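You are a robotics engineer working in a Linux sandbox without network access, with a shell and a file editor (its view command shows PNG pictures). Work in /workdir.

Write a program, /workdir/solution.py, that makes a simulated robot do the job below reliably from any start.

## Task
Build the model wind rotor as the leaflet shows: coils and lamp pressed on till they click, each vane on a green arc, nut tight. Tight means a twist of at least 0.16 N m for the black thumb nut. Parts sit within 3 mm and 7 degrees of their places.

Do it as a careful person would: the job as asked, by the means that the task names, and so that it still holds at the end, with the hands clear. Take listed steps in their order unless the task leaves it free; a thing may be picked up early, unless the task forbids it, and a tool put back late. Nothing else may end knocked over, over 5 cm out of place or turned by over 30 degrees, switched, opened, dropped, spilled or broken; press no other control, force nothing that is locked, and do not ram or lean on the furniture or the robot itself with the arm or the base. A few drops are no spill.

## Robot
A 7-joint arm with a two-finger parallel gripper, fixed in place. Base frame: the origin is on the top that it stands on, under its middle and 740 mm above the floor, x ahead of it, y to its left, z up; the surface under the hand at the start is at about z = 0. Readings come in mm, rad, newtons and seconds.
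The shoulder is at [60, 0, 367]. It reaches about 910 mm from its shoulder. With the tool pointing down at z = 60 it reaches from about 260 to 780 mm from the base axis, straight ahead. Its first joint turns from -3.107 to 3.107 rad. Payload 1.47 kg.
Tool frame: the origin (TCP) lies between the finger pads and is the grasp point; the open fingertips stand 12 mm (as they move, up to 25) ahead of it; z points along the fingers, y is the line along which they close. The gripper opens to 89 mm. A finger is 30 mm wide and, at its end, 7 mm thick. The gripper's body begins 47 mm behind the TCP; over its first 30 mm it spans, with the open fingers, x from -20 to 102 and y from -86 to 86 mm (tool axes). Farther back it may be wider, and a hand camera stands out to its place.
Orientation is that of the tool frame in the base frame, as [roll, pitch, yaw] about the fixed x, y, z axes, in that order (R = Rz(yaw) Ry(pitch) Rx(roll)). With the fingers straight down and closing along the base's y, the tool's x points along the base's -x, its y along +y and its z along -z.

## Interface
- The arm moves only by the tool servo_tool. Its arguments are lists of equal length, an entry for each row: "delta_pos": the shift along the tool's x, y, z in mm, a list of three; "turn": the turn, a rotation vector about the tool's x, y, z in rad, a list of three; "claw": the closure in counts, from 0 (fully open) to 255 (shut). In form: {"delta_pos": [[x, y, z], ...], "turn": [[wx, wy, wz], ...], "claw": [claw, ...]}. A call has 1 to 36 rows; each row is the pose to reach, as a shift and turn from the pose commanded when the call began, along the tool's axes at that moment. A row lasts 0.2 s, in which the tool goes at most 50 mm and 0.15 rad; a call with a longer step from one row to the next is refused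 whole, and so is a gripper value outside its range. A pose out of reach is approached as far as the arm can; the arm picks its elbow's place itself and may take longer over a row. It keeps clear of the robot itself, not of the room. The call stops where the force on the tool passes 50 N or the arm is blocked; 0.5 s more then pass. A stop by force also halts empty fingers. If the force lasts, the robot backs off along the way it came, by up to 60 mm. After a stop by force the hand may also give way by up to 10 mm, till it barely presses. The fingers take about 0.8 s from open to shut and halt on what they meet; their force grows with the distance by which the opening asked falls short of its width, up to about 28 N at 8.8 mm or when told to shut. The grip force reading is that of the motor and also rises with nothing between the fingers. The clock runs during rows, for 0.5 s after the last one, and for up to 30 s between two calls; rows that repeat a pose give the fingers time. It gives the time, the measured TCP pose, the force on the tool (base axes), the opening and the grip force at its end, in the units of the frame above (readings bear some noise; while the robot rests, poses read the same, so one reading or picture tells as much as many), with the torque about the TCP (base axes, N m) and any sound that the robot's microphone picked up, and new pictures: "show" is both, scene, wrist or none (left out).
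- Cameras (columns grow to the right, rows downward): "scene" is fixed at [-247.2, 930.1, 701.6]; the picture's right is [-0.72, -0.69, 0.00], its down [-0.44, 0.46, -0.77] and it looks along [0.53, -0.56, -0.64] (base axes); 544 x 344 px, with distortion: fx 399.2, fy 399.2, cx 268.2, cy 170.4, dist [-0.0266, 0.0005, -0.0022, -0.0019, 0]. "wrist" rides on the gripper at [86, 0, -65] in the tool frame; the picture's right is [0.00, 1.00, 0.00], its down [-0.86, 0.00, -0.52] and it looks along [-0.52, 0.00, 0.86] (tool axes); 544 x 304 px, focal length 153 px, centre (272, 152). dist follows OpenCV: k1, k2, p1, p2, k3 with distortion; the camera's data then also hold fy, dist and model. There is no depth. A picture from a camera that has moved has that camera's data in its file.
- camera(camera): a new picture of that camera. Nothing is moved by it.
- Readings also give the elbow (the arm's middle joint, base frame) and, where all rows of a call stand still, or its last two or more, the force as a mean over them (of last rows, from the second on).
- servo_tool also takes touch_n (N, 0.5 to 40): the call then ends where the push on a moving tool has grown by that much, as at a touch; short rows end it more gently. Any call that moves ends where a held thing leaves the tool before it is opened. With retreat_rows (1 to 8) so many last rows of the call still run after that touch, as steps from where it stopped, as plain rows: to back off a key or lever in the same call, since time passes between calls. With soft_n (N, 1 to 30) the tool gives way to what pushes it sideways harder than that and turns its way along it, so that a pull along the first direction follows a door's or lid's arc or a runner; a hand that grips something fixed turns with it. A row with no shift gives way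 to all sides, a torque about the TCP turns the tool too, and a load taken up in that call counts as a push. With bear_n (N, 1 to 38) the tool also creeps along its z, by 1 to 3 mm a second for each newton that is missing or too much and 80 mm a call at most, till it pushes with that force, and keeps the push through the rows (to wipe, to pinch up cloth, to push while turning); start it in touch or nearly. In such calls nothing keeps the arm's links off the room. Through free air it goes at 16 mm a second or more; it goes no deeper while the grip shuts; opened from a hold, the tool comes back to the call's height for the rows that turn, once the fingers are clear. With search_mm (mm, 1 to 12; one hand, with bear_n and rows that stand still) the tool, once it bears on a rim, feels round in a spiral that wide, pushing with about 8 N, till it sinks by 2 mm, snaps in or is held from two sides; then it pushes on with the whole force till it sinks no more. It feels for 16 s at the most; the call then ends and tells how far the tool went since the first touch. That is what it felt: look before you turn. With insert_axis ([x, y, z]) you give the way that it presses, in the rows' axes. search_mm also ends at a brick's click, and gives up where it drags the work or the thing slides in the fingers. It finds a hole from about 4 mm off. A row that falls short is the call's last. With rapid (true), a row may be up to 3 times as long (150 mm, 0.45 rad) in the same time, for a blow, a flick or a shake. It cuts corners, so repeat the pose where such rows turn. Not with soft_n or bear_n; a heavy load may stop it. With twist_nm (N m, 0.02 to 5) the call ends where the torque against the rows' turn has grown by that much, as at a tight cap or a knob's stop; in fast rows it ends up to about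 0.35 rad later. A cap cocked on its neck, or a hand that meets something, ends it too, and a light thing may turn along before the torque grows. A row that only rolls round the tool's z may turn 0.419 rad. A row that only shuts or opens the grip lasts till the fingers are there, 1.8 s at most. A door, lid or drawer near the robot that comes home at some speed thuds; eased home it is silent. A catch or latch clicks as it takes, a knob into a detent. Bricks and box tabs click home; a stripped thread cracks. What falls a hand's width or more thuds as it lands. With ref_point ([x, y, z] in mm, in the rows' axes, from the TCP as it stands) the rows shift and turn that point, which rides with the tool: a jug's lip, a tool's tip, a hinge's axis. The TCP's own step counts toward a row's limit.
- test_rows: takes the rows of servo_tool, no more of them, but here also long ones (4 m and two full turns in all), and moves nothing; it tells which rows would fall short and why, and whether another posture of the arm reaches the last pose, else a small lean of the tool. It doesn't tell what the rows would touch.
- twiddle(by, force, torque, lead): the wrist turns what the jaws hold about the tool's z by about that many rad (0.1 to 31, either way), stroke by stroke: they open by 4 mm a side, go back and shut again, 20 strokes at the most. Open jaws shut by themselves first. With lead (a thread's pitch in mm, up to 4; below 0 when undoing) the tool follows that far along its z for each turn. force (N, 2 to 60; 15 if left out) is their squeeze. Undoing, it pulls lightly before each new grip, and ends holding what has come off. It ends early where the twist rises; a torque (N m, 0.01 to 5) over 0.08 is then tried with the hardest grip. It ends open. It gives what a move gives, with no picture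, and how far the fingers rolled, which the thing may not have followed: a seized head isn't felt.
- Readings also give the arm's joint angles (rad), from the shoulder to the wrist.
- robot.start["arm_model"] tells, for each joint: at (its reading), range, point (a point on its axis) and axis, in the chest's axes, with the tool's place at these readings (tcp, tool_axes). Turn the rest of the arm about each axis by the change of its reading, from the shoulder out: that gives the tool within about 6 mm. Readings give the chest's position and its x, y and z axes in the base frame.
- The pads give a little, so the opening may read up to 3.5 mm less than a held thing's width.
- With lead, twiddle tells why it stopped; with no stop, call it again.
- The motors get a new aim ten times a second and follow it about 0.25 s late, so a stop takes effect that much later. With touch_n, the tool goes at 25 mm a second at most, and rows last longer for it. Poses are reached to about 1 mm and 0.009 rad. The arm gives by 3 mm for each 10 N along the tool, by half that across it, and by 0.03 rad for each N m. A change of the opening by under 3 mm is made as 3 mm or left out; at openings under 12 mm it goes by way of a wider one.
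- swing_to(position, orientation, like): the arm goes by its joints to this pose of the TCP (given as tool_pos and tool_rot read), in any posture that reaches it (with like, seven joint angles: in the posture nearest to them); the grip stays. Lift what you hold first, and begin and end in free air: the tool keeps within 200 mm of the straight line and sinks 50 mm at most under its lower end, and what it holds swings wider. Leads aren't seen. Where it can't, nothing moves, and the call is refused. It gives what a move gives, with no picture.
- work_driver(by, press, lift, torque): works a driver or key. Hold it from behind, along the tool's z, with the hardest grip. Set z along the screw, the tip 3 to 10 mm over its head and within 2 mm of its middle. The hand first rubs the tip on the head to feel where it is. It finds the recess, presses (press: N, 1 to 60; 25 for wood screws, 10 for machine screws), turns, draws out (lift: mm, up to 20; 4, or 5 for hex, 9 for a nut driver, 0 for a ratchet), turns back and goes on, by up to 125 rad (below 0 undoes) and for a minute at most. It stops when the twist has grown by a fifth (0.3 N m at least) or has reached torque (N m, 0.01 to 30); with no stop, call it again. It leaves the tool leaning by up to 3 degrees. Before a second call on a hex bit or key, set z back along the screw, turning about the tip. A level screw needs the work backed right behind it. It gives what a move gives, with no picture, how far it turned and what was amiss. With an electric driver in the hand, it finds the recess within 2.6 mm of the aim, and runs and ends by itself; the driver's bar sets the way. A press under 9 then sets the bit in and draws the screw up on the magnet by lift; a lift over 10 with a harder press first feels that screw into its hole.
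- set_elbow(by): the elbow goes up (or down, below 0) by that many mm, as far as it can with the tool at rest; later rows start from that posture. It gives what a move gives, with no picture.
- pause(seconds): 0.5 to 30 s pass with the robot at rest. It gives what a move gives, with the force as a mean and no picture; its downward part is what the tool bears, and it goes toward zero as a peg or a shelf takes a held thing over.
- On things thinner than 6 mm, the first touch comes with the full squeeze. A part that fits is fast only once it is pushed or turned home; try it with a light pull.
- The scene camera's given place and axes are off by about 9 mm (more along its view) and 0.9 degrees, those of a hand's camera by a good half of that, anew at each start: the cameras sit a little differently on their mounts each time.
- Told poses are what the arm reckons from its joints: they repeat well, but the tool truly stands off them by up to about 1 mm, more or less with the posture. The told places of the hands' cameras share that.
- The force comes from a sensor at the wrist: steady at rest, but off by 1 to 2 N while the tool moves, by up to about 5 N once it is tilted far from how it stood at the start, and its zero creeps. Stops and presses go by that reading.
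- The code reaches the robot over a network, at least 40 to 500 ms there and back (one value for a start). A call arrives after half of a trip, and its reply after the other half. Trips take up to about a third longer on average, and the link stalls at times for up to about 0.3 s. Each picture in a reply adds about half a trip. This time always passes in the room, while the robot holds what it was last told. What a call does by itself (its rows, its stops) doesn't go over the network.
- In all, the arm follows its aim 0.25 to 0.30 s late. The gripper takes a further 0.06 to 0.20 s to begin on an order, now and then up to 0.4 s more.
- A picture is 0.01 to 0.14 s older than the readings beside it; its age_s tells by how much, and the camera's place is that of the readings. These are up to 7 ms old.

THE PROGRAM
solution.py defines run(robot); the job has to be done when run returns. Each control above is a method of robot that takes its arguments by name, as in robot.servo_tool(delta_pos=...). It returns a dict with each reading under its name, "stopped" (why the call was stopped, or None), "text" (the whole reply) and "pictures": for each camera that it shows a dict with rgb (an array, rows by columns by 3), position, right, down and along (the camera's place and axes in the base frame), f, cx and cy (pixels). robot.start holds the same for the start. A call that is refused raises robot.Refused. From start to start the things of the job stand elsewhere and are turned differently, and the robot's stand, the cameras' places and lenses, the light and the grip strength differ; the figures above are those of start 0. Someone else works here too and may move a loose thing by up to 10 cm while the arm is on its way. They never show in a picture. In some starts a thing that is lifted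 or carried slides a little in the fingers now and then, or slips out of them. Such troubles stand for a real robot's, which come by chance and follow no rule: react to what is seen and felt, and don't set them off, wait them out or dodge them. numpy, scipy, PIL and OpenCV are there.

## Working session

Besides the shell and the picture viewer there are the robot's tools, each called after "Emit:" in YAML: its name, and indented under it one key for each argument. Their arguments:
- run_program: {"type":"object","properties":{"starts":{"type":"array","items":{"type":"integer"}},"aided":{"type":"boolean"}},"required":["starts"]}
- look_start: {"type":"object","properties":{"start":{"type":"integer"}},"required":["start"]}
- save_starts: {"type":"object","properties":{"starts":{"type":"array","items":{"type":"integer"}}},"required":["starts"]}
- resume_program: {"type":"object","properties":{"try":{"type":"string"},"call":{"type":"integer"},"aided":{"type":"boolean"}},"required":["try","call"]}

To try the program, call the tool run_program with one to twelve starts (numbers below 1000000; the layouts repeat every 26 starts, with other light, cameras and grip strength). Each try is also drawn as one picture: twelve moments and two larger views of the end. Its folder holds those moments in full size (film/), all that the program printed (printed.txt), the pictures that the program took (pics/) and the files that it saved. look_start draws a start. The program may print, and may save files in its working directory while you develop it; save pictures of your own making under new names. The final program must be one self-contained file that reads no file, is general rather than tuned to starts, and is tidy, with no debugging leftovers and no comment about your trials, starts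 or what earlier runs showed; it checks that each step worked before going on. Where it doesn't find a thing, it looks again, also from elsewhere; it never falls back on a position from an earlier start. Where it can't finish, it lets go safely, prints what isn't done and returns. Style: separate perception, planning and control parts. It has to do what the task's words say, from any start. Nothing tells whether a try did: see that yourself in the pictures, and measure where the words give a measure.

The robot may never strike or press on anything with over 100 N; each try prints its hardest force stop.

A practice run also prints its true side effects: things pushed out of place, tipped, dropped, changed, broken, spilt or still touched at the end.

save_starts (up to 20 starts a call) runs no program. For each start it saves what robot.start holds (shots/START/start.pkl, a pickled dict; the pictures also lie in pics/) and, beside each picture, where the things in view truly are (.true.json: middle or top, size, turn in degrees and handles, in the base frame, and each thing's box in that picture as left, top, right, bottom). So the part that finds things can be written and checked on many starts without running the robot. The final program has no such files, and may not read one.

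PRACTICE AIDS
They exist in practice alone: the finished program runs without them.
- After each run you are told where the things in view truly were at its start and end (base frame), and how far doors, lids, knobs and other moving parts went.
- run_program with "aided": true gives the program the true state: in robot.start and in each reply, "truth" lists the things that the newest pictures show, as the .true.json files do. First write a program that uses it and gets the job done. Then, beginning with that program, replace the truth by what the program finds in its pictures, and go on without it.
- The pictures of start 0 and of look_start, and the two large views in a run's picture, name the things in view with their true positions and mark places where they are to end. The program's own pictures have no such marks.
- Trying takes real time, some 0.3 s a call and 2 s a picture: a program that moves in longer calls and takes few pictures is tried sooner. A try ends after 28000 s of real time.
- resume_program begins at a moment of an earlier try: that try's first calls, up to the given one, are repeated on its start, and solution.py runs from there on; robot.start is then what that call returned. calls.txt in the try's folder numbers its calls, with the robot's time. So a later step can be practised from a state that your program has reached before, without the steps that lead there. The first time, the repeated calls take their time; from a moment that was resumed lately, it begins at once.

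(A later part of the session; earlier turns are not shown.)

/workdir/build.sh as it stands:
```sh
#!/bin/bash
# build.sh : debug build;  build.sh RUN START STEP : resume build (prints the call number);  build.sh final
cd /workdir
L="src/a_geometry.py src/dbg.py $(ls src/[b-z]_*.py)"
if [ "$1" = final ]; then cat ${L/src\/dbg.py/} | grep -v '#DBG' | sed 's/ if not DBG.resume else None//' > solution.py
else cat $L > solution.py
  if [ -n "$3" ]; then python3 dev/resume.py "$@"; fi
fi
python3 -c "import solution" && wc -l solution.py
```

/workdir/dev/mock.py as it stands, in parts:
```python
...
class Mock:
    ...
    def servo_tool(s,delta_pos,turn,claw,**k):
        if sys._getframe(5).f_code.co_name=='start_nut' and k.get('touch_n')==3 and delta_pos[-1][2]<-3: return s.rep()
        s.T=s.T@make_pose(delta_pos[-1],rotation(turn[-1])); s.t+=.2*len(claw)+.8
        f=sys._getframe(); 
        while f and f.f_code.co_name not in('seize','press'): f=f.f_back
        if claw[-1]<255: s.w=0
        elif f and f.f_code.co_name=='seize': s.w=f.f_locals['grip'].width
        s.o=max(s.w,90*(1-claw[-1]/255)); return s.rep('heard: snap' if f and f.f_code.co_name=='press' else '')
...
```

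```bash
cd /workdir && cat src/b_parts.py
```

```text
# ======================================================================================
# Models of the kit's parts, the furniture and the hand
# ======================================================================================

ANY, DARK, LIGHT, GREEN = range(4)  # what tells the inner side of an edge from the outer


class Edge:
    """A crease or a printed line: points, their tangents and the ways that lead outward."""

    def __init__(self, points, tangents, outward, cue):
        self.rows, self.cue = np.stack(np.broadcast_arrays(points, tangents, outward), 1), cue

    def seen_from(self, eye):
        return self.rows


class Flank:
    """The outlines of a cone with foot and head at (radius, z), where its normal's y exceeds facing."""

    def __init__(self, foot, head, at=(0, 0), cue=ANY, facing=-2.0):
        foot, head = np.array(foot, float), np.array(head, float)
        self.profile = foot + np.outer(shares(norm(head - foot) / 3), head - foot)
        self.slope, self.at, self.cue, self.facing = unit(head - foot), at_height(at, 0), cue, facing

    def seen_from(self, eye):
        eye = eye - self.at
        (radius, z), (dr, dz) = self.profile[0], self.slope
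        cosine = (radius * dz - (z - eye[2]) * dr) / (dz * max(norm(eye[:2]), 1e-6))
        sides = [np.zeros((0, 3, 3))]
        for sign in (-1, 1) if abs(cosine) < 1 else ():
            out = heading(azimuth(eye) + sign * math.acos(cosine))
            points = self.at + np.outer(self.profile[:, 0], out) + np.outer(self.profile[:, 1], EZ)
            if out[1] > self.facing:
                sides.append(np.stack(np.broadcast_arrays(points, out * dr + EZ * dz, out * dz - EZ * dr), 1))
        return np.concatenate(sides)


def shares(count):
    count = max(2, int(count))
    return (np.arange(count) + 0.5) / count


def circle(radius, z, at=(0, 0), cue=ANY):
    out = heading(2 * math.pi * shares(np.clip(2.4 * radius, 12, 72)))
    return Edge(out * radius + at_height(at, z), np.cross(EZ, out), out, cue)


def line(a, b, outward, cue=ANY):
    a, b = np.array(a, float), np.array(b, float)
    return Edge(a + np.outer(shares(min(norm(b - a) / 2.5, 30)), b - a), unit(b - a), outward, cue)


def rectangle(x, y, z, cue=ANY):
    return [edge for s in (1, -1) for edge in (line((s * x, 2 - y, z), (s * x, y - 2, z), s * EX, cue),
                                               line((2 - x, s * y, z), (x - 2, s * y, z), s * EY, cue))]


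class Shape:
    """The solids that a thing is made of and the edges that it shows, in its own frame."""

    def __init__(self, name, solids, edges=()):
        self.name, self.solids, self.edges = name, solids, edges
        skeletons = [solid.skeleton() for solid in solids]
        self.points = np.concatenate(skeletons)
        self.core = np.concatenate([0.75 * points + 0.25 * points.mean(0) for points in skeletons])[::1 + len(self.points) // 100]
        self.lows, self.highs = np.swapaxes([(points.min(0) - 2, points.max(0) + 2) for points in skeletons], 0, 1)
        self.bounds = Box(self.points.min(0), self.points.max(0))
        self.middle = (self.bounds.low + self.bounds.high) / 2
        self.size = norm(self.points - self.middle).max()
        self.radius, self.height = norm(self.points[:, :2]).max(), self.bounds.high[2]

    def hides(self, points, eye, skin=0.25):
        return np.any([solid.hides(points, eye, skin) for solid in self.solids], 0)

    def distance(self, points, limit):
        points = points[((points > self.bounds.low - limit) & (points < self.bounds.high + limit)).all(1)]
        if not len(points):
            return limit
        near = ((points.max(0) > self.lows - limit) & (points.min(0) < self.highs + limit)).all(1)
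        return min([limit] + [solid.distance(points).min() for solid in itertools.compress(self.solids, near)])


class Thing:
    """A shape at a pose. Once it is built in, it has a carrier; once it is looked at closely, views and their credit."""

    def __init__(self, shape, pose):
        self.shape, self.pose, self.carrier, self.views, self.credit = shape, pose, None, [], 0.0

    @property
    def points(self):
        return carry(self.pose, self.shape.points)

    @property
    def top(self):
        return at_height(self.middle, self.points[:, 2].max())

    @property
    def level(self):
        return abs(self.pose[2, 2]) > 0.9999

    @property
    def middle(self):
        return carry(self.pose, self.shape.middle)

    @property
    def upright(self):
        return abs(self.pose[2, 2]) > 0.9

    def gap(self, other, limit):
        """The least distance to another thing, or the limit if that is less."""
        if math.dist(self.middle, other.middle) > self.shape.size + other.shape.size + limit:
            return limit
        mine = inverse(other.pose) @ self.pose
        limit = other.shape.distance(carry(mine, self.shape.points), limit)
        return self.shape.distance(carry(inverse(mine), other.shape.points), limit) if limit > 0 else limit


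def ring(name, radius, height, bore, cue=ANY):
    edges = [circle(radius, height), circle(bore, height, cue=cue), circle(radius, 0), circle(bore, 0),
             Flank((radius, 1), (radius, height - 1))]
    return Shape(name, [Rod(radius, 0, height)], edges)


def lying_poses(shape):
    """The ways in which a part lies along x, with its middle over the origin."""
    height = (shape.bounds.high - shape.middle)[1]
    return [make_pose(EZ * height, axes_from(EX, x)) @ make_pose(-shape.middle) for x in ((EY, -EY) if shape is VANE else [EZ])]


def plate_holes():
    return [circle(3.15, PLATE, heading(k * math.pi / 2) * (SLOT + s * POST)) for k in range(4) for s in (1, -1)]


def base_shape():
    solids = [Box((-100, -75, 0), (100, 75, BASE_TOP - 2)), Box((-97, -72, 0), (97, 72, BASE_TOP)), Rod(3.8, BASE_TOP, SHAFT_TOP)]
    edges = rectangle(100, 75, BASE_TOP - 2) + [Flank((3.8, BASE_TOP + 3), (3.8, SHAFT_TOP - 3)), circle(3.1, SHAFT_TOP)]
    for pin in COIL_PINS + [LAMP_PIN]:
        solids.append(Rod(3, BASE_TOP, PIN_TOP, pin))
        edges.append(Flank((3.3, BASE_TOP + 1), (3.0, PIN_TOP - 3), pin))
    return Shape("base", solids, edges)


def vane_shapes():
    """Two posts with a pin at each end and a bent wall between them that bulges toward y; and its two ends alone."""
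    bend, centre = 19.0, np.array([0, VANE_APEX - 19.0, 0])
    solids = [Box((bend - 2.2, -4, -VANE_END), (bend - 0.3, 4, VANE_END), flat_pose(centre, math.pi / 2 + angle))
              for angle in np.linspace(-0.87, 0.87, 5)]
    sides, rims, hollows = [Flank((bend, 2 - VANE_END), (bend, VANE_END - 2), centre, GREEN, facing=0.35)], [], []
    wall, around = heading(math.pi / 2 + np.linspace(-1.05, 1.05, 14)), heading(2 * math.pi * shares(10))
    for end in EZ, -EZ:
        rims += [Edge(centre + wall * radius + end * VANE_END, np.cross(EZ, wall), end, GREEN) for radius in (bend, bend - 2)]
        hollows.append(Edge(centre + wall * (bend - 2) + end * VANE_END, np.cross(EZ, wall), -wall, LIGHT))
    for post in (POST * EX, -POST * EX):
        solids += [Rod(POST_RADIUS, -VANE_END, VANE_END, post), Rod(2.5, -VANE_TIP, VANE_TIP, post)]
        sides.append(Flank((POST_RADIUS, 2 - VANE_END), (POST_RADIUS, VANE_END - 2), post, GREEN))
        for s in (1, -1):
            rims.append(Edge(post + around * POST_RADIUS + s * EZ * VANE_END, np.cross(EZ, around), s * EZ, GREEN))
            sides.append(Flank((2.8, s * (VANE_END + 2.2) - 2), (2.8, s * (VANE_END + 2.2) + 2), post, GREEN))
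    return Shape("vane", solids, sides + rims), Shape("vane's ends", solids, rims + hollows)


def board_shape(name, holders, pegs):
    x, y = 135, 155.3
    solids = [Box((-x, -y, 0), (x, y, BOARD_TOP))] + [Rod(3.5, BOARD_TOP, 27, peg) for peg in pegs]
    for s in (1, -1):
        solids += [Box((s * x, -y, 0), (s * (x - 3.8), y, 10)), Box((-x, s * y, 0), (x, s * (y - 3.8), 10))]
    solids += [Box((-28.3, -10.2, -9), (28.3, 22.3, 0), make_pose(holder)) for holder in holders]
    holes = [circle(3.4, holder[2], holder + s * POST * EX, DARK) for holder in holders for s in (1, -1)]
    return Shape(name, solids, rectangle(x, y, 10) + holes)


def leaflet_shapes():
    """A card that leans back from its foot, toward y; and the room round it, the wall and its shelf, to be kept out of."""
    face = make_pose((0, 0, 5.7), rotation(EX * 60.3 * DEG))
    edges = [line(*carry(face, [(s * 211, 5, 0), (s * 211, 150, 0)]), s * EX, LIGHT) for s in (1, -1)]
    edges.append(line(*carry(face, [(-205, 0, 0), (205, 0, 0)]), -EY, LIGHT))
    return (Shape("leaflet", [Box((-211, 0, -6), (211, 301, 0), face)], edges),
            Shape("backdrop", [Box((-222, 10, -60), (222, 312, 8), face), Box((-900, 180, 0), (900, 600, 600)),
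                               Box((-900, -165, 672), (900, 600, 900))]))


def finger_tip(opening):
    """How far ahead of the TCP the fingers end."""
    return math.sqrt(55 ** 2 - (min(opening, WIDEST) / 2 - 8.9) ** 2) - 29.5


@functools.lru_cache(maxsize=None)
def hand_shape(opening, whole=True):
    """The whole hand, or what its own camera sees of it."""
    half, tip = min(opening, WIDEST) / 2, finger_tip(opening)
    solids = [Box((-20, -50, -125), (30, 50, -47))]
    if whole:
        solids += [Rod(44, -250, -125), Box((-58, -19, -117), (-20, 19, -78)), Box((-38, -45, -125), (38, 45, -77)),
                   Box((73, -15, -97), (102, 15, -62)), Box((30, -15, -130), (90, 15, -90))]
    for s in (1, -1):
        solids += [Box((-15, s * half, tip - 10), (15, s * (half + 7), tip)),
                   Box((-15, s * half, tip - 40), (15, s * (half + 13), tip - 10)),
                   Box((-15, s * (half + 2), tip - 58), (15, s * (half + 26), tip - 40)),
                   Box((-15, s * (half + 2), -95), (15, s * (half + 42), tip - 58))]
    return Shape("hand", solids)


WIDEST = 89  # the gripper's opening
BASE_TOP, PIN_TOP, SHAFT_TOP, BOARD_TOP, PLATE = 22.0, 35.0, 185.0, 6.0, 6.0
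SLOT, POST, POST_RADIUS, VANE_APEX, VANE_END, VANE_TIP = 46.0, 17.0, 4.4, 15.1, 43.0, 48.6
PIN_LENGTH = VANE_TIP - VANE_END
COIL_PINS = [np.array([26.3 * a, 26.3 * b, BASE_TOP]) for a in (1, -1) for b in (1, -1)]
LAMP_PIN = np.array([80.6, -56.2, BASE_TOP])
HOLDERS = [np.array([x, y, 14.3]) for x in (60, -60) for y in (25, 95)]
HOLDER_SEATS = [make_pose(holder + EZ * VANE_END) @ turn for holder in HOLDERS for turn in turns(2)]

BASE, (VANE, VANE_ENDS) = base_shape(), vane_shapes()
VANE_HOLES = Shape("holes", [Box((-25, -8, -VANE_TIP), (25, 8, -VANE_END))], [circle(3.3, -VANE_END, s * POST * EX, DARK) for s in (1, -1)])
COIL, BEARING, TUBE = ring("coil", 12.9, 18, 4.9), ring("bearing", 10.8, 21, 4.75, DARK), ring("spacer tube", 8.8, 71, 4.5)
TUBE_ENDS = Shape("tube's ends", TUBE.solids, TUBE.edges[:4])
COLLAR, NUT = ring("collar", 10.8, 9, 4.7), ring("thumb nut", 14.8, 15, 4.25)
LAMP = Shape("lamp", [Rod(10.8, 0, 14), Rod(9.1, 14, 24), Rod(6.8, 24, 32)],
             [circle(10.8, 0), circle(4, 0), circle(10.8, 14), circle(6.8, 32), Flank((10.8, 1), (10.8, 13.5)),
              Flank((9.2, 15), (9.1, 24)), Flank((9.1, 24.5), (6.8, 32))])
DISC = Shape("magnet disc", [Rod(52, 0, 8), Box((-11.1, -11.1, 8), (11.1, 11.1, 28))],
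             [circle(52, 8), circle(4.2, 28)] + rectangle(11.1, 11.1, 28)
             + [circle(9.4, 8.6, heading((k + 0.5) * math.pi / 4) * 37) for k in range(8)])
WHITE_PLATE = Shape("white plate", [Rod(72, 0, PLATE), Box((-15.9, -15.9, PLATE), (15.9, 15.9, 18))],
                    [circle(72.3, PLATE)] + rectangle(15.9, 15.9, 18) + rectangle(11.4, 11.4, 18) + plate_holes())
GREEN_PLATE = Shape("green plate", [Rod(72, 0, PLATE), Rod(13.8, PLATE, 18)],
                    [circle(72, PLATE), circle(13.8, 18), circle(4.45, 18)] + plate_holes())
RIMS = {plate: Shape("rim", [Rod(plate.radius, 0, height)], [circle(plate.radius, height, cue=cue)])
        for plate, height, cue in ((DISC, 8, DARK), (WHITE_PLATE, PLATE, LIGHT), (GREEN_PLATE, PLATE, GREEN))}
VANE_BOARD, DISC_BOARD = board_shape("vane board", HOLDERS, []), board_shape("disc board", [], [(85, 110.5)])
LEAFLET, BACKDROP = leaflet_shapes()
FURNITURE = [VANE_BOARD, DISC_BOARD, BASE]
KIT = [GREEN_PLATE, WHITE_PLATE, DISC, LAMP, BEARING, NUT, COLLAR, TUBE] + 4 * [VANE, COIL]
ROTOR = Shape("rotor", [Rod(73, 43, 149), Rod(15, 149, SHAFT_TOP)])
TABLE = Shape("table", [Box((-2000, -2000, -100), (2000, 2000, 0))])
STAND = Shape("robot's stand", [Box((-125, -125, 58), (145, 215, 100)), Box((-125, -70, 0), (90, 160, 58)),
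                                Rod(32, 100, 900, (-85, 170)), Rod(88, 100, 330, (60, 0)), Rod(60, 330, 375, (60, 0))])
```

```bash
cd /workdir && cp solution.py dev/last_debug_solution.py && cat > solution.py <<'EOF'
import numpy as np
from scipy.spatial.transform import Rotation
def run(robot):
    r = robot.start
    def show(r):
        t = [(x['name'][:6], np.round(x['centre'], 1).tolist(), round(x['tilt'], 1)) for x in r.get('truth') or [] if x['name'] in ('rotor base',)]
        print(r['time'], r['tool_pos'], r['tool_rot'], r['ft_force'], r['torque'], r['opening'], r['stopped'], t)
    show(r)
    R = Rotation.from_euler('xyz', r['tool_rot']).as_matrix()
    up = R.T @ np.array([0, 0, 1.])
    for k in range(8):
        r = robot.servo_tool(delta_pos=[(up * 2).tolist()], turn=[[0, 0, 0]], claw=[255], show='both' if k in (0, 3, 7) else 'none')
        show(r)
    raise RuntimeError('probe only')
EOF
```

```text
(no output)
```

Emit:
resume_program:
  try: "035_start182"
  call: 307
  aided: true

```text
start 182: the program crashed; ended at 471 s after 8 calls; force stops 0; side effects: none; picture: runs/036_start182/film.png
truly, at the start (base frame, mm): rotor base middle [327.0, 267.0, 92.0], turned -4.0 degrees; brass bearing middle [262.0, 701.0, 17.0], turned 134.0 degrees; black magnet disc middle [305.0, -91.0, 20.0], turned -87.0 degrees; white rotor plate middle [223.0, 28.0, 15.0], turned -87.0 degrees; green rotor plate middle [375.0, 35.0, 15.0], turned -87.0 degrees; spacer tube middle [398.0, -136.0, 41.0], turned 166.0 degrees; red collar middle [268.0, 659.0, 11.0], turned 167.0 degrees; rotor vane middle [329.0, 715.0, 18.0], turned 74.0 degrees; rotor vane middle [394.0, 447.0, 18.0], turned 27.0 degrees; rotor vane middle [477.0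, 725.0, 15.0], turned -91.0 degrees; rotor vane middle [435.0, 601.0, 18.0], turned -94.0 degrees; copper coil middle [91.0, 649.0, 9.0], turned 85.0 degrees; copper coil middle [214.0, 672.0, 15.0], turned 37.0 degrees; copper coil middle [183.0, 566.0, 15.0], turned 12.0 degrees; copper coil middle [200.0, 505.0, 15.0], turned 90.0 degrees; yellow signal lamp middle [286.0, 479.0, 16.0], turned 86.0 degrees
truly, at the end (base frame, mm): rotor base middle [325.0, 264.0, 92.0], turned -5.0 degrees; brass bearing middle [262.0, 701.0, 17.0], turned 134.0 degrees; black magnet disc middle [305.0, -91.0, 20.0], turned -87.0 degrees; white rotor plate middle [223.0, 28.0, 15.0], turned -87.0 degrees; green rotor plate middle [375.0, 35.0, 15.0], turned -87.0 degrees; spacer tube middle [398.0, -136.0, 41.0], turned 166.0 degrees; red collar middle [268.0, 659.0, 11.0], turned 167.0 degrees; rotor vane middle [329.0, 715.0, 18.0], turned 74.0 degrees; rotor vane middle [394.0, 447.0, 18.0], turned 27.0 degrees; rotor vane middle [477.0, 725.0, 15.0], turned -91.0 degrees; rotor vane middle [435.0, 601.0, 18.0], turned -94.0 degrees; copper coil middle [302.0, 293.0, 31.0], turned 38.0 degrees; copper coil middle [214.0, 672.0, 15.0], turned 37.0 degrees; copper coil middle [349.0, 236.0, 31.0], turned -49.0 degrees; copper coil middle [354.0, 288.0, 31.0], turned 60.0 degrees; yellow signal lamp middle [400.0, 202.0, 39.0], turned -122.0 degrees
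463.8 [303.0, 293.3, 67.3] [3.14, 0.569, 0.953] [3.7, 1.3, -8.8] [0.05, -0.17, 0.03] 0.0 None [('rotor ', [326.0, 264.0, 92.0], 0)]
464.7 [301.5, 293.4, 72.5] [-3.139, 0.576, 0.955] [0.5, 0.4, -0.7] [-0.12, 0.06, -0.01] 0.0 None [('rotor ', [325.0, 264.0, 92.0], 0)]
465.8 [301.9, 293.6, 74.6] [-3.138, 0.576, 0.955] [0.6, 0.3, -0.8] [-0.11, 0.08, -0.01] 0.0 None [('rotor ', [325.0, 264.0, 92.0], 0)]
466.6 [302.2, 293.7, 76.5] [-3.138, 0.576, 0.955] [0.3, 0.5, -0.7] [-0.12, 0.05, 0.01] 0.0 None [('rotor ', [325.0, 264.0, 92.0], 0)]
467.5 [302.0, 293.7, 78.6] [-3.138, 0.576, 0.955] [0.3, 0.5, -0.8] [-0.13, 0.05, 0.0] 0.0 None [('rotor ', [325.0, 264.0, 92.0], 0)]
468.6 [302.1, 293.9, 80.6] [-3.138, 0.576, 0.955] [0.3, 0.3, -0.8] [-0.1, 0.02, 0.02] 0.0 None [('rotor ', [325.0, 264.0, 92.0], 0)]
469.4 [302.3, 294.2, 82.7] [-3.138, 0.576, 0.955] [0.4, 0.4, -0.8] [-0.12, 0.06, 0.0] 0.0 None [('rotor ', [325.0, 264.0, 92.0], 0)]
470.3 [302.2, 293.9, 84.9] [-3.138, 0.576, 0.955] [0.4, 0.4, -0.6] [-0.1, 0.04, 0.0] 0.0 None [('rotor ', [325.0, 264.0, 92.0], 0)]
471.3 [302.2, 294.0, 86.5] [-3.138, 0.576, 0.955] [0.5, 0.5, -0.9] [-0.13, 0.06, 0.01] 0.0 None [('rotor ', [325.0, 264.0, 92.0], 0)]
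Traceback (most recent call last):
  File "solution.py", line 14, in run
    raise RuntimeError('probe only')
RuntimeError: probe only
```

```bash
cd /workdir && ./build.sh && cat src/d_qgrips.py
```

```text
2617 solution.py


# ======================================================================================
# Planning: grips, places and viewpoints
# ======================================================================================

PLAY = 10  # how much wider than a part the fingers open


class Grip:
    """The tool's pose in an upright part's frame, given by how far out and up a corner of the fingertips lies."""

    def __init__(self, width, lean, out, up, corner=15, side=0, cost=0.0, roll=0, aside=0):
        axes = tool_down((0, 0, 0), side * DEG, lean * DEG)
        self.pose = shifted(axes, heading(side * DEG) * out + EY * aside + EZ * up - carry(axes, (corner, 0, finger_tip(width))))
        self.pose, self.width, self.cost = self.pose @ spin(EZ * roll * DEG), width, cost


class Grasp:
    """A way to take a thing: a grip, from which the tool may be skewed as far as the shutting fingers put right."""

    def __init__(self, thing, grip, pose, skew):
        self.thing, self.grip, self.cost = thing, grip, grip.cost + 4 * abs(skew) + abs((pose @ grip.pose)[2, 1])
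        self.opening = grip.width / math.cos(skew) + 30 * abs(math.tan(skew)) + PLAY
        self.hold = inverse(thing.pose) @ turned(pose @ grip.pose, EZ * skew, carry(pose @ grip.pose, EZ * 20))
        self.held = inverse(grip.pose)

    @property
    def pose(self):
        return self.thing.pose @ self.hold

    def above(self, distance):
        """The pose from which the open fingers come down on both sides of the thing."""
        return shifted(self.pose, unit(EZ - self.pose[:3, 1] * self.pose[2, 1]) * distance)


def chord_grips(leans, ups, rolls=(0, 12, -12, 25, -25)):
    """Grips on a vane's two posts, also with the pads turned about its length."""
    return [Grip(2 * (POST * math.cos(turn * DEG) + POST_RADIUS), lean, -depth - POST * abs(math.sin(turn * DEG)), up, -15, side + turn,
                 abs(lean - leans[0][0]) / 40 + 1.5 / depth + abs(up - ups[0]) / 60 + (turn / 20) ** 2, roll)
            for lean, roll in leans for depth in (8, 3, 1.3) for up in ups for side in (90, -90) for turn in rolls]


CHORD_GRIPS = chord_grips([(45, 0), (32, 0), (56, 0), (54, 180)], (22, 33, 10))
TOP_GRIPS = [Grip(20, lean, -9 * math.tan(lean * DEG), VANE_END - 18, 0, side, abs(abs(lean) - 12) / 60 + side / 400,
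                  aside=(VANE_APEX - POST_RADIUS) / 2) for lean in (12, -12, 0, 20, -20) for side in (0, 180)]
END_GRIPS = [Grip(2 * VANE_END, 90, 0, 0, 0, 90 + turn, 0.9 + abs(turn) / 200, roll, 5.5 + 15 * abs(math.sin(turn * DEG)))
             for turn in range(-60, 61, 15) for roll in (90, -90)]
GRIPS = {LAMP: [Grip(21, 0, 15, 4), Grip(21, 18, 15, 1, cost=0.1)]
         + [Grip(21, lean, out + less, -3, cost=abs(lean - 35) / 60 + less / 6 + 0.2, roll=roll)
            for lean, out, roll in ((35, 16, 0), (45, 13, 0), (55, 9, 0), (54, 9, 180)) for less in (0, 2, 4)],
         COIL: [Grip(26, 20, 12, 2), Grip(26, 33, 14, 2, cost=0.2)],
         BEARING: [Grip(22, 33, 14, 5)], DISC: [Grip(22, 33, 15, 10.5)], WHITE_PLATE: [Grip(32, 33, 15, 7.5)],
         TUBE: [Grip(18, 33, 16, 40), Grip(18, 45, 14, 40, cost=0.4)], VANE: TOP_GRIPS,
         GREEN_PLATE: [Grip(28, lean, 15, 8, side=side, cost=lean / 30) for lean in (0, 10) for side in range(0, 90, 15)],
         COLLAR: [Grip(22, 0, 15, 2), Grip(22, 10, 13, 1.5, cost=0.3)], NUT: [Grip(30, 0, 15, 3)]}
PRESSING = [Grip(0, 0, 15, 0), Grip(0, 20, 0, 0, cost=0.2), Grip(0, 33, 0, 0, cost=0.5)]
LEANS = list(itertools.product((0, 20, 35, 50), (0, 180)))
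PULLING = [Grip(0, lean, 0, 0, cost=abs(lean - 20) / 60, roll=roll) for lean, roll in LEANS]


def vane_probes(spread, count):
    """Offsets at which to try a vane's pins, the likeliest first, given how far it may be off along, across and in degrees."""
    grid = itertools.product(np.arange(-6, 7, 1.5), np.arange(-3, 4, 1.5), range(-8, 9, 4))
    return [flat_pose((x, y, 0), twist * DEG) for x, y, twist in sorted(grid, key=lambda off: norm(np.divide(off, spread)))[:count]]


CHORD_PROBES, TOP_PROBES = vane_probes((0.6, 1.1, 3.3), 17), vane_probes((2.2, 0.75, 1.5), 19)
PLATE_PROBES = [spin(EZ * twist * DEG) for twist in (0, 1.2, -1.2, 2.4, -2.4, 3.6, -3.6, 4.8, -4.8)]


@functools.lru_cache(maxsize=None)
def standing_grips(shape):
    """Grips with which a part can be stood on a free place, however it stands or lies now."""
    if shape is VANE:
        return CHORD_GRIPS
    usual = GRIPS[shape][0]
    up = carry(usual.pose, (15, 0, finger_tip(usual.width)))[2]
    grips = [Grip(usual.width, lean, min(15, 0.5 * (shape.height - up) / math.tan(lean * DEG + 0.01)), up, cost=lean / 60, roll=roll)
             for lean, roll in LEANS]
    for lean, roll in itertools.product((35, 45, 55), (0, 180)) if shape.radius < 16 else ():
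        out = 30 * math.cos(lean * DEG) + 1.5 - shape.radius
        up = min(8, shape.height / 2 - 1) - out * math.tan(lean * DEG)
        grips.append(Grip(usual.width, lean, out, up, cost=1 + abs(lean - 45) / 40, roll=roll))
    return grips


@functools.lru_cache(maxsize=None)
def laying_grips(shape):
    """Grips with which a part that lies can be laid on a free place."""
    if shape is VANE:
        leans = [(90, 0), (90, 180), (72, 0), (72, 180), (40, 180)]
        return CHORD_GRIPS + END_GRIPS + chord_grips(leans, (15, 40, 60), (0, 12, -12, 25, -25, 38, -38))
    across = [Grip(GRIPS[shape][0].width, 90 - lean, -depth, shape.height / 2 + up - lean / 5, -15, 0, lean / 60 + 2 / depth, roll)
              for lean, roll in LEANS for depth in (shape.radius - 2.5, 3) for up in (15, 6)]
    lengthwise = [Grip(shape.height, 90, -depth, shape.height / 2, 0, 0, 0.3 + abs(aside) / 20 + 0.5 / depth, roll, aside)
                  for roll in (90, -90) for aside in (0, 6, -6, 10, -10) for depth in (shape.radius - 3, 0.5)]
    return across + lengthwise


def alike(thing):
    """The poses at which a thing looks and fits as it does at its own."""
    if thing.shape is VANE:
        return [thing.pose, thing.pose @ spin(EY * math.pi)]
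    if thing.shape in SLABS:
        return [thing.pose @ turn for turn in turns(4)]
    poses = [thing.pose]
    if thing.shape is not LAMP:
        poses.append(thing.pose @ make_pose(EZ * thing.shape.height, rotation(EX * math.pi)))
    if thing.upright:
        return [pose @ turn for pose in poses for turn in turns(24) if pose[2, 2] > 0]
    return [make_pose(place_of(pose), axes_from(pose[:3, 2], EZ)) @ spin(EZ * roll * DEG)
            for pose in poses for roll in (0, 14, -14, 28, -28)]


def effort(scene, poses, opening, ignore=()):
    """How tight and awkward these poses are for the hand and the arm; infinite where they won't do."""
    total = 0.0
    for pose in poses:
        room = scene.clearance(pose, opening, None, 20, ignore)
        if room < 0.3:
            return math.inf
        total += 3 / (room + 1) - 3 / 21 + strain(posture(pose))
    return total / len(poses) + sum(max(np.divide(difference(poses[0], mishap), (170, 0.45))) < 1 for mishap in scene.mishaps)


def best_first(options, effort_of):
    """Yields the items of (cost, item) pairs by cost plus effort, and works an effort out only when it matters."""
    heap = sorted((cost, k, False, item) for k, (cost, item) in enumerate(options))
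    while heap and heap[0][0] < math.inf:
        cost, k, whole, item = heapq.heappop(heap)
        if whole:
            yield item
        else:
            heapq.heappush(heap, (cost + effort_of(item), k, True, item))


class Goal:
    """Seats on an anchor, how high above them a part first meets a pin or a hole, and how high it is let go."""

    def __init__(self, anchor, seats, rise, drop=0.0):
        self.anchor, self.seats, self.rise, self.drop = anchor, seats, rise, drop

    def seat_of(self, thing, slack=0):
        """The pose of the seat on which the thing has come down, if any."""
        height = 3.2 if thing.shape in (VANE, GREEN_PLATE) else 7.5
        for pose in (self.anchor.pose @ seat for seat in self.seats):
            off = thing.middle - carry(pose, thing.shape.middle)
            if thing.upright and norm(off[:2]) < 3.5 + slack and -6 - slack < off[2] < height + slack:
                return pose
        return None

    def ranked(self, scene, load, opening):
        """Yields (effort, seat) for the seats that the load can be brought to, the best first."""
        def total(k):
            efforts[k] = effort(scene, column(ends[k], heights), opening)
            return efforts[k]

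        heights, efforts = np.linspace(self.drop, self.rise + 10, 3 + int(self.rise / 30)), {}
        ends = [self.anchor.pose @ seat @ inverse(load.pose) for seat in self.seats]
        postures = [posture(shifted(end, EZ * self.drop)) for end in ends]
        for k in best_first([(strain(joints), k) for k, joints in enumerate(postures) if joints is not None], total):
            if scene.is_open(shifted(ends[k], EZ * heights[-1]), opening, load):
                yield efforts[k], self.seats[k]

    def effort(self, scene, shape, grip):
        """The least effort of bringing a part in this grip to a seat."""
        return next(self.ranked(scene, Thing(shape, inverse(grip.pose)), grip.width + PLAY), [math.inf])[0]


def all_grasps(thing, grips, most_skew):
    return [Grasp(thing, grip, pose, skew * DEG) for pose in alike(thing) for grip in grips
            if (pose @ grip.pose)[2, 2] < -0.3
            for skew in ([0] if thing.upright or grip.width > WIDEST - 2 * PLAY else range(-most_skew, most_skew + 1, 13))]


def taking_effort(scene, grasp):
    taking = effort(scene, [grasp.above(distance) for distance in (0.7, 8, 25, 50)], grasp.opening, [grasp.thing])
    shutting = np.arange(grasp.grip.width, grasp.opening - 3, 12) if taking < math.inf else ()
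    return taking if all(scene.is_free([grasp.above(0.7)], opening, None, 0.3, [grasp.thing]) for opening in shutting) else math.inf


def grasps(scene, things, grips, goal, most_skew, most_cost=math.inf):
    """Yields the grasps with which one of the things can be brought to the goal, the best first."""
    @functools.lru_cache(maxsize=None)
    def placing(thing, grip):
        return goal.effort(scene.without(thing), thing.shape, grip)

    def total(grasp):
        taking = taking_effort(scene, grasp)
        return taking + placing(grasp.thing, grasp.grip) if taking < math.inf else taking

    options = [(grasp.cost, grasp) for thing in things if not scene.covers(thing)
               for grasp in all_grasps(thing, grips, most_skew) if grasp.cost < most_cost]
    return (grasp for grasp in itertools.islice(best_first(options, total), 30) if scene.is_open(grasp.above(45), grasp.opening))


def stopover(scene, shape, anchor, seats, grips, rise, drop):
    """A goal made of those seats that are free and from which one of the grips takes the part again."""
    def serves(thing):
        return (scene.room(thing, 5, scene.all(TABLE, VANE_BOARD, DISC_BOARD)) >= 5
                and any(taking_effort(scene, grasp) < 2.5 + len(scene.mishaps) for grasp in all_grasps(thing, grips, 0)))

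    return Goal(anchor, [seat for seat in seats if serves(Thing(shape, anchor.pose @ seat))], rise, drop)


def crowding(scene, points, spared=None):
    """How hemmed in these places are: about 1 where the hand just has room."""
    total = 0
    for thing in scene.things[1:]:
        is_board = thing.shape in (VANE_BOARD, DISC_BOARD)
        room = np.min([solid.distance(carry(inverse(thing.pose), points)) for solid in thing.shape.solids[is_board:]], 0)
        total += (min(130, 45 + thing.top[2] * (not is_board)) / room.clip(1)) ** 4 * (thing is not spared)
    return total


def remoteness(points):
    return abs(apart(points, SHOULDER) - 430) / 120


def free_spots(scene, near):
    """The three handiest flat places with room round them, among the things on the table."""
    grid = np.array([(x, y, 0.0) for x, y in itertools.product(*(range(low, high, 15) for low, high in zip(*WORKSPACE)))])
    known = Delaunay(np.concatenate([thing.points[:, :2] for thing in scene.all(STAND, VANE_BOARD, DISC_BOARD)]))
    grid = grid[known.find_simplex(grid[:, :2]) >= 0]
    grid[:, 2] = scene.floor(grid)
    bother = apart(grid, near) / 400 + remoteness(grid) ** 2 + crowding(scene, grid) + 100 * (grid[:, 2] > BOARD_TOP + 1)
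    spots = []
    for _ in range(3):
        spots.append(make_pose(grid[bother.argmin()]))
        bother[apart(grid, place_of(spots[-1])) < 60] = math.inf
    return spots


def pulls(scene, thing):
    """Yields (pose of the shut fingers on the thing, corner, shift) for sliding it to a handier place, the best first."""
    def bother(shift):
        return remoteness(thing.middle + shift) ** 3 + crowding(scene, thing.middle + shift, thing) ** 0.5

    def slides(start, end):
        way = steps(shifted(thing.pose, start + EZ), shifted(thing.pose, end + EZ), 3, 1)
        return all(Thing(thing.shape, pose).gap(other, 0.1) > least for pose in way for other, least in gaps.items())

    def ways(ends):
        for shift in ends:
            yield from itertools.islice(((corner, shift) for corner in corners if slides(corner, shift)), 1)

    def frees(way):
        moved = Thing(thing.shape, shifted(thing.pose, way[1]))
        return any(taking_effort(rest, grasp) < 1.5 for grasp in all_grasps(moved, sure, 0))

    rest, axis = scene.without(thing), azimuth(thing.pose[:3, 2])
    sure = [grip for grip in {*standing_grips(thing.shape), *laying_grips(thing.shape)} if grip.cost < 0.9]
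    gaps = {other: thing.gap(other, 0.1) - 0.7 for other in rest.things[1:] if other.shape is not BACKDROP}
    corners = [corner for corner in np.outer((0, 25, -25, 38, -38, 50, -50), heading(axis))
               if remoteness(thing.middle + corner) < remoteness(thing.middle) + 0.1 and slides(0, corner)]
    shifts = [heading(axis + angle) * length for angle in np.arange(0, 360, 5) * DEG for length in (12, 25, 50, 100, 130)]
    crests = [thing.top + thing.pose[:3, 2] * along for along in ((0, 28, -28) if thing.shape is VANE else [0])]
    touches = [(finger.cost, make_pose(crest) @ turn @ finger.pose) for finger in PULLING for turn in turns(24) for crest in crests]
    freeing = filter(frees, ways(sorted(shifts, key=lambda shift: bother(shift) / bother(0) + norm(shift) / 150)))
    better = ways(shift for shift in sorted(shifts, key=bother) if bother(shift) < 0.9 * bother(0))
    for corner, shift in itertools.chain(itertools.islice(freeing, 12), itertools.islice(better, 12)):
        def trouble(pose):
            way = [shifted(pose, point) for point in np.linspace(corner, shift, 4)]
            return effort(scene, column(pose, (0, -4, 30)) + way, 0, [thing])

        ahead = [(cost - carry(pose, EZ * finger_tip(0)) @ unit(shift) / 60, pose) for cost, pose in touches]
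        yield from ((pose, corner, shift) for pose in itertools.islice(best_first(ahead, trouble), 2))


def detours(scene, things, goal=None):
    """Yields (things, grips, stopover, most skew) for bringing one of the things to where it stands, or lies, better."""
    shape, spots = things[0].shape, free_spots(scene, things[0].middle)
    onward = [grip for grip in GRIPS[shape] if not goal or goal.effort(scene.without(*things), shape, grip) < math.inf]
    if shape is VANE:
        stand = stopover(scene, shape, scene.all(VANE_BOARD)[0], HOLDER_SEATS, onward, PIN_LENGTH, 0)
    else:
        stand = stopover(scene, shape, scene.table, [spot @ turn for spot in spots for turn in turns(12)], onward, 9, 9)
    yield things, standing_grips(shape), stand, 0 if shape is VANE else 13
    lying = [thing for thing in things if not thing.upright]
    if lying:
        as_now = shifted(lying[0].pose, -at_height(lying[0].middle, lying[0].points[:, 2].min()))
        seats = [spot @ turn @ pose for spot in spots for turn in turns(8) for pose in lying_poses(shape) + alike(Thing(shape, as_now))[:2]]
        handy = sorted(standing_grips(shape), key=lambda grip: grip.cost)[:20]
        yield lying, laying_grips(shape), stopover(scene, shape, scene.table, seats, handy, 6, 6), 13 if shape is VANE else 26


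def turnings(scene, goal):
    """Yields (grasp on a built vane, angle) for turning the rotor, if the goal's seats on it are hard to reach as it stands."""
    def motion(angle):
        return turned(np.eye(4), EZ * angle, goal.anchor.middle)

    def placing(angle):
        scene.shift(goal.anchor, motion(angle))
        least = min(grip.cost + goal.effort(scene, VANE, grip) for grip in TOP_GRIPS)
        scene.shift(goal.anchor, motion(-angle))
        return least

    def turning(option):
        grasp, angle = option
        way = [motion(angle * share) @ grasp.above(height) for share in (1 / 3, 2 / 3, 1) for height in (0, 50)]
        return taking_effort(scene, grasp) + effort(scene, way, grasp.opening, scene.built(VANE))

    now = placing(0)
    after = {angle: placing(angle) for angle in np.array([30, -30, 60, -60, 90, -90]) * DEG if now > 1.5}
    options = [(least + abs(angle) / 3 + grasp.cost, (grasp, angle)) for angle, least in after.items() if least + 1 < now
               for vane in scene.built(VANE) for grasp in all_grasps(vane, TOP_GRIPS, 0)]
    return best_first(options, turning)


def viewpoints(point, height, offset, joints):
    """Yields tool poses that high above the point and that far beside it, the handiest first."""
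    def bother(pose):
        angles = posture(pose)
        return math.inf if angles is None else strain(angles) + 0.3 * abs(angles[6] - joints[6])

    outward, options = azimuth(point - SHOULDER), []
    for side, lean in itertools.product(outward + np.arange(-150, 151, 30) * DEG, np.array([0, 15, 30, 45, -20, -35]) * DEG):
        pose = tool_down(point + EZ * height - heading(side) * offset, side)
        options.append((3 * abs(lean), turned(pose, heading(outward - math.pi / 2) * lean, point)))
    return best_first(options, bother)
```

```bash
cd /workdir && cat dev/mock.py | head -90; cat dev/drill2.py
```

```text
import os
# flow/planning test with a kinematic stand-in for the robot and perception stubbed out
exec(open('/workdir/dev/lib.py').read())
NM={v.name:v for v in list(globals().values()) if isinstance(v,Shape)}
class Mock:
    class Refused(Exception): pass
    def __init__(s):
        st=pickle.load(open('/workdir/shots/0/start.pkl','rb')); s.start=st; s.T=make_pose(st['tool_pos'],Rotation.from_euler('xyz',st['tool_rot']).as_matrix()); s.o=89; s.t=0; s.n=0
        s.pic=st['pictures']['wrist']; s.mount=inverse(s.T)@told_pose(s.pic); s.w=0
    def rep(s,text=''):
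        s.n+=1; q=posture(s.T)
        return {'time':round(s.t,1),'tool_pos':place_of(s.T),'tool_rot':Rotation.from_matrix(s.T[:3,:3]).as_euler('xyz'),'ft_force':[0,0,0],'torque':[0,0,0],'opening':s.o,'joint angles':np.zeros(7) if q is None else q,'text':text,'stopped':None}
    def servo_tool(s,delta_pos,turn,claw,**k):
        if sys._getframe(5).f_code.co_name=='start_nut' and k.get('touch_n')==3 and delta_pos[-1][2]<-3: return s.rep()
        s.T=s.T@make_pose(delta_pos[-1],rotation(turn[-1])); s.t+=.2*len(claw)+.8
        f=sys._getframe(); 
        while f and f.f_code.co_name not in('seize','press'): f=f.f_back
        if claw[-1]<255: s.w=0
        elif f and f.f_code.co_name=='seize': s.w=f.f_locals['grip'].width
        s.o=max(s.w,90*(1-claw[-1]/255)); return s.rep('heard: snap' if f and f.f_code.co_name=='press' else '')
    def test_rows(s,**k): return {}
    def twiddle(s,**k): s.T=shifted(s.T,-EZ*6); return dict(s.rep(),stopped='torque asked',**{'fingers rolled':40})
    def pause(s,**k): return s.rep()
    def swing_to(s,position,orientation,like): s.T=make_pose(position,Rotation.from_euler('xyz',orientation).as_matrix()); s.t+=2; return s.rep()
    def camera(s,camera):
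        P=s.T@s.mount; return {'pictures':{'wrist':dict(s.pic,position=P[:3,3],right=P[:3,0],down=P[:3,1],along=P[:3,2])}}
Arm.bear_down=lambda s,z: True
def fit(*a,**k): pass
def agreement(*a): return .8
def credit(*a): return .8
def calibrate(*a): return True
def face_base(*a): pass
def held_pose(h,*a): return h.pose
def take_white(*a): pass
def hanging_vane(h,*a): return h.pose
def settle(shape,poses,*a,**k): return .8,Thing(shape,poses[0])
def close_fit(thing,*a): return (.8 if thing in sys._getframe(2).f_locals["scene"].things else .6),Thing(thing.shape,thing.pose)
def candidates(*a): return []
def track(*a): return None
def rotor_turn(*a): return np.eye(4)
def find_leaflet(v,sc): return [t for t in WORLD if t.shape is LEAFLET][0]
def take_stock(v,sc,w,*a): sc.things+=[Thing(t.shape,t.pose) for t in WORLD if t.shape in w and not sc.all(t.shape)]
def one(s):
    global WORLD
    import signal; signal.signal(signal.SIGALRM,lambda *a:(_ for _ in ()).throw(TimeoutError())); signal.alarm(int(os.environ.get("T",150)))
    WORLD=W[s]; DBG.lines.clear(); DBG.log.clear(); m=Mock(); t=time.time(); DBG.save=lambda:0
    import io,contextlib; o=io.StringIO()
    with contextlib.redirect_stdout(o):
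        try: run(m)
        except TimeoutError: print('TIMEOUT')
    pickle.dump(DBG.points,open(f'/tmp/mock{s}.pkl','wb')); DBG.points={}
    signal.alarm(0); open(f'/tmp/mock{s}.txt','w').write('\n'.join(DBG.lines))
    print(s,'cpu %.0f sim %.0f calls %d pics %d noroute %d'%(time.time()-t,m.t,m.n,len(DBG.log),sum('no route' in l for l in DBG.lines)),' | '.join(o.getvalue().split('\n'))[:300],flush=True)
W=worlds()
if __name__=='__main__':
    from multiprocessing import Pool
    with Pool(2) as p: p.map(one,[int(a) for a in sys.argv[1:]] or sorted(W),1)


def _trial(job):
    for k, vane in enumerate(sorted(job.scene.loose(VANE), key=lambda vane: -remoteness(vane.middle))):
        DBG.checkpoint(job, 1 + k, 'lay')

        def lay():
            if not job.load:
                if vane not in job.scene.things:
                    return
                goal = list(detours(job.scene, [vane]))[1][2]
                grips = END_GRIPS if k % 2 == 0 else END_GRIPS[:6] + END_GRIPS[-6:]
                if not (job.pick([vane], grips, goal, 0) or job.pick([vane], END_GRIPS, goal, 0)):
                    return DBG.say('NO END GRIP', vane.middle, vane.pose[:3, 1])
            job.inspect(job.put(job.load.goal))
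            DBG.say('LAID')

        try:
            job.persist(lay)
        except Setback as why:
            print('drill', why)


ATTEMPTS = 3
DBG.trial = _trial
```

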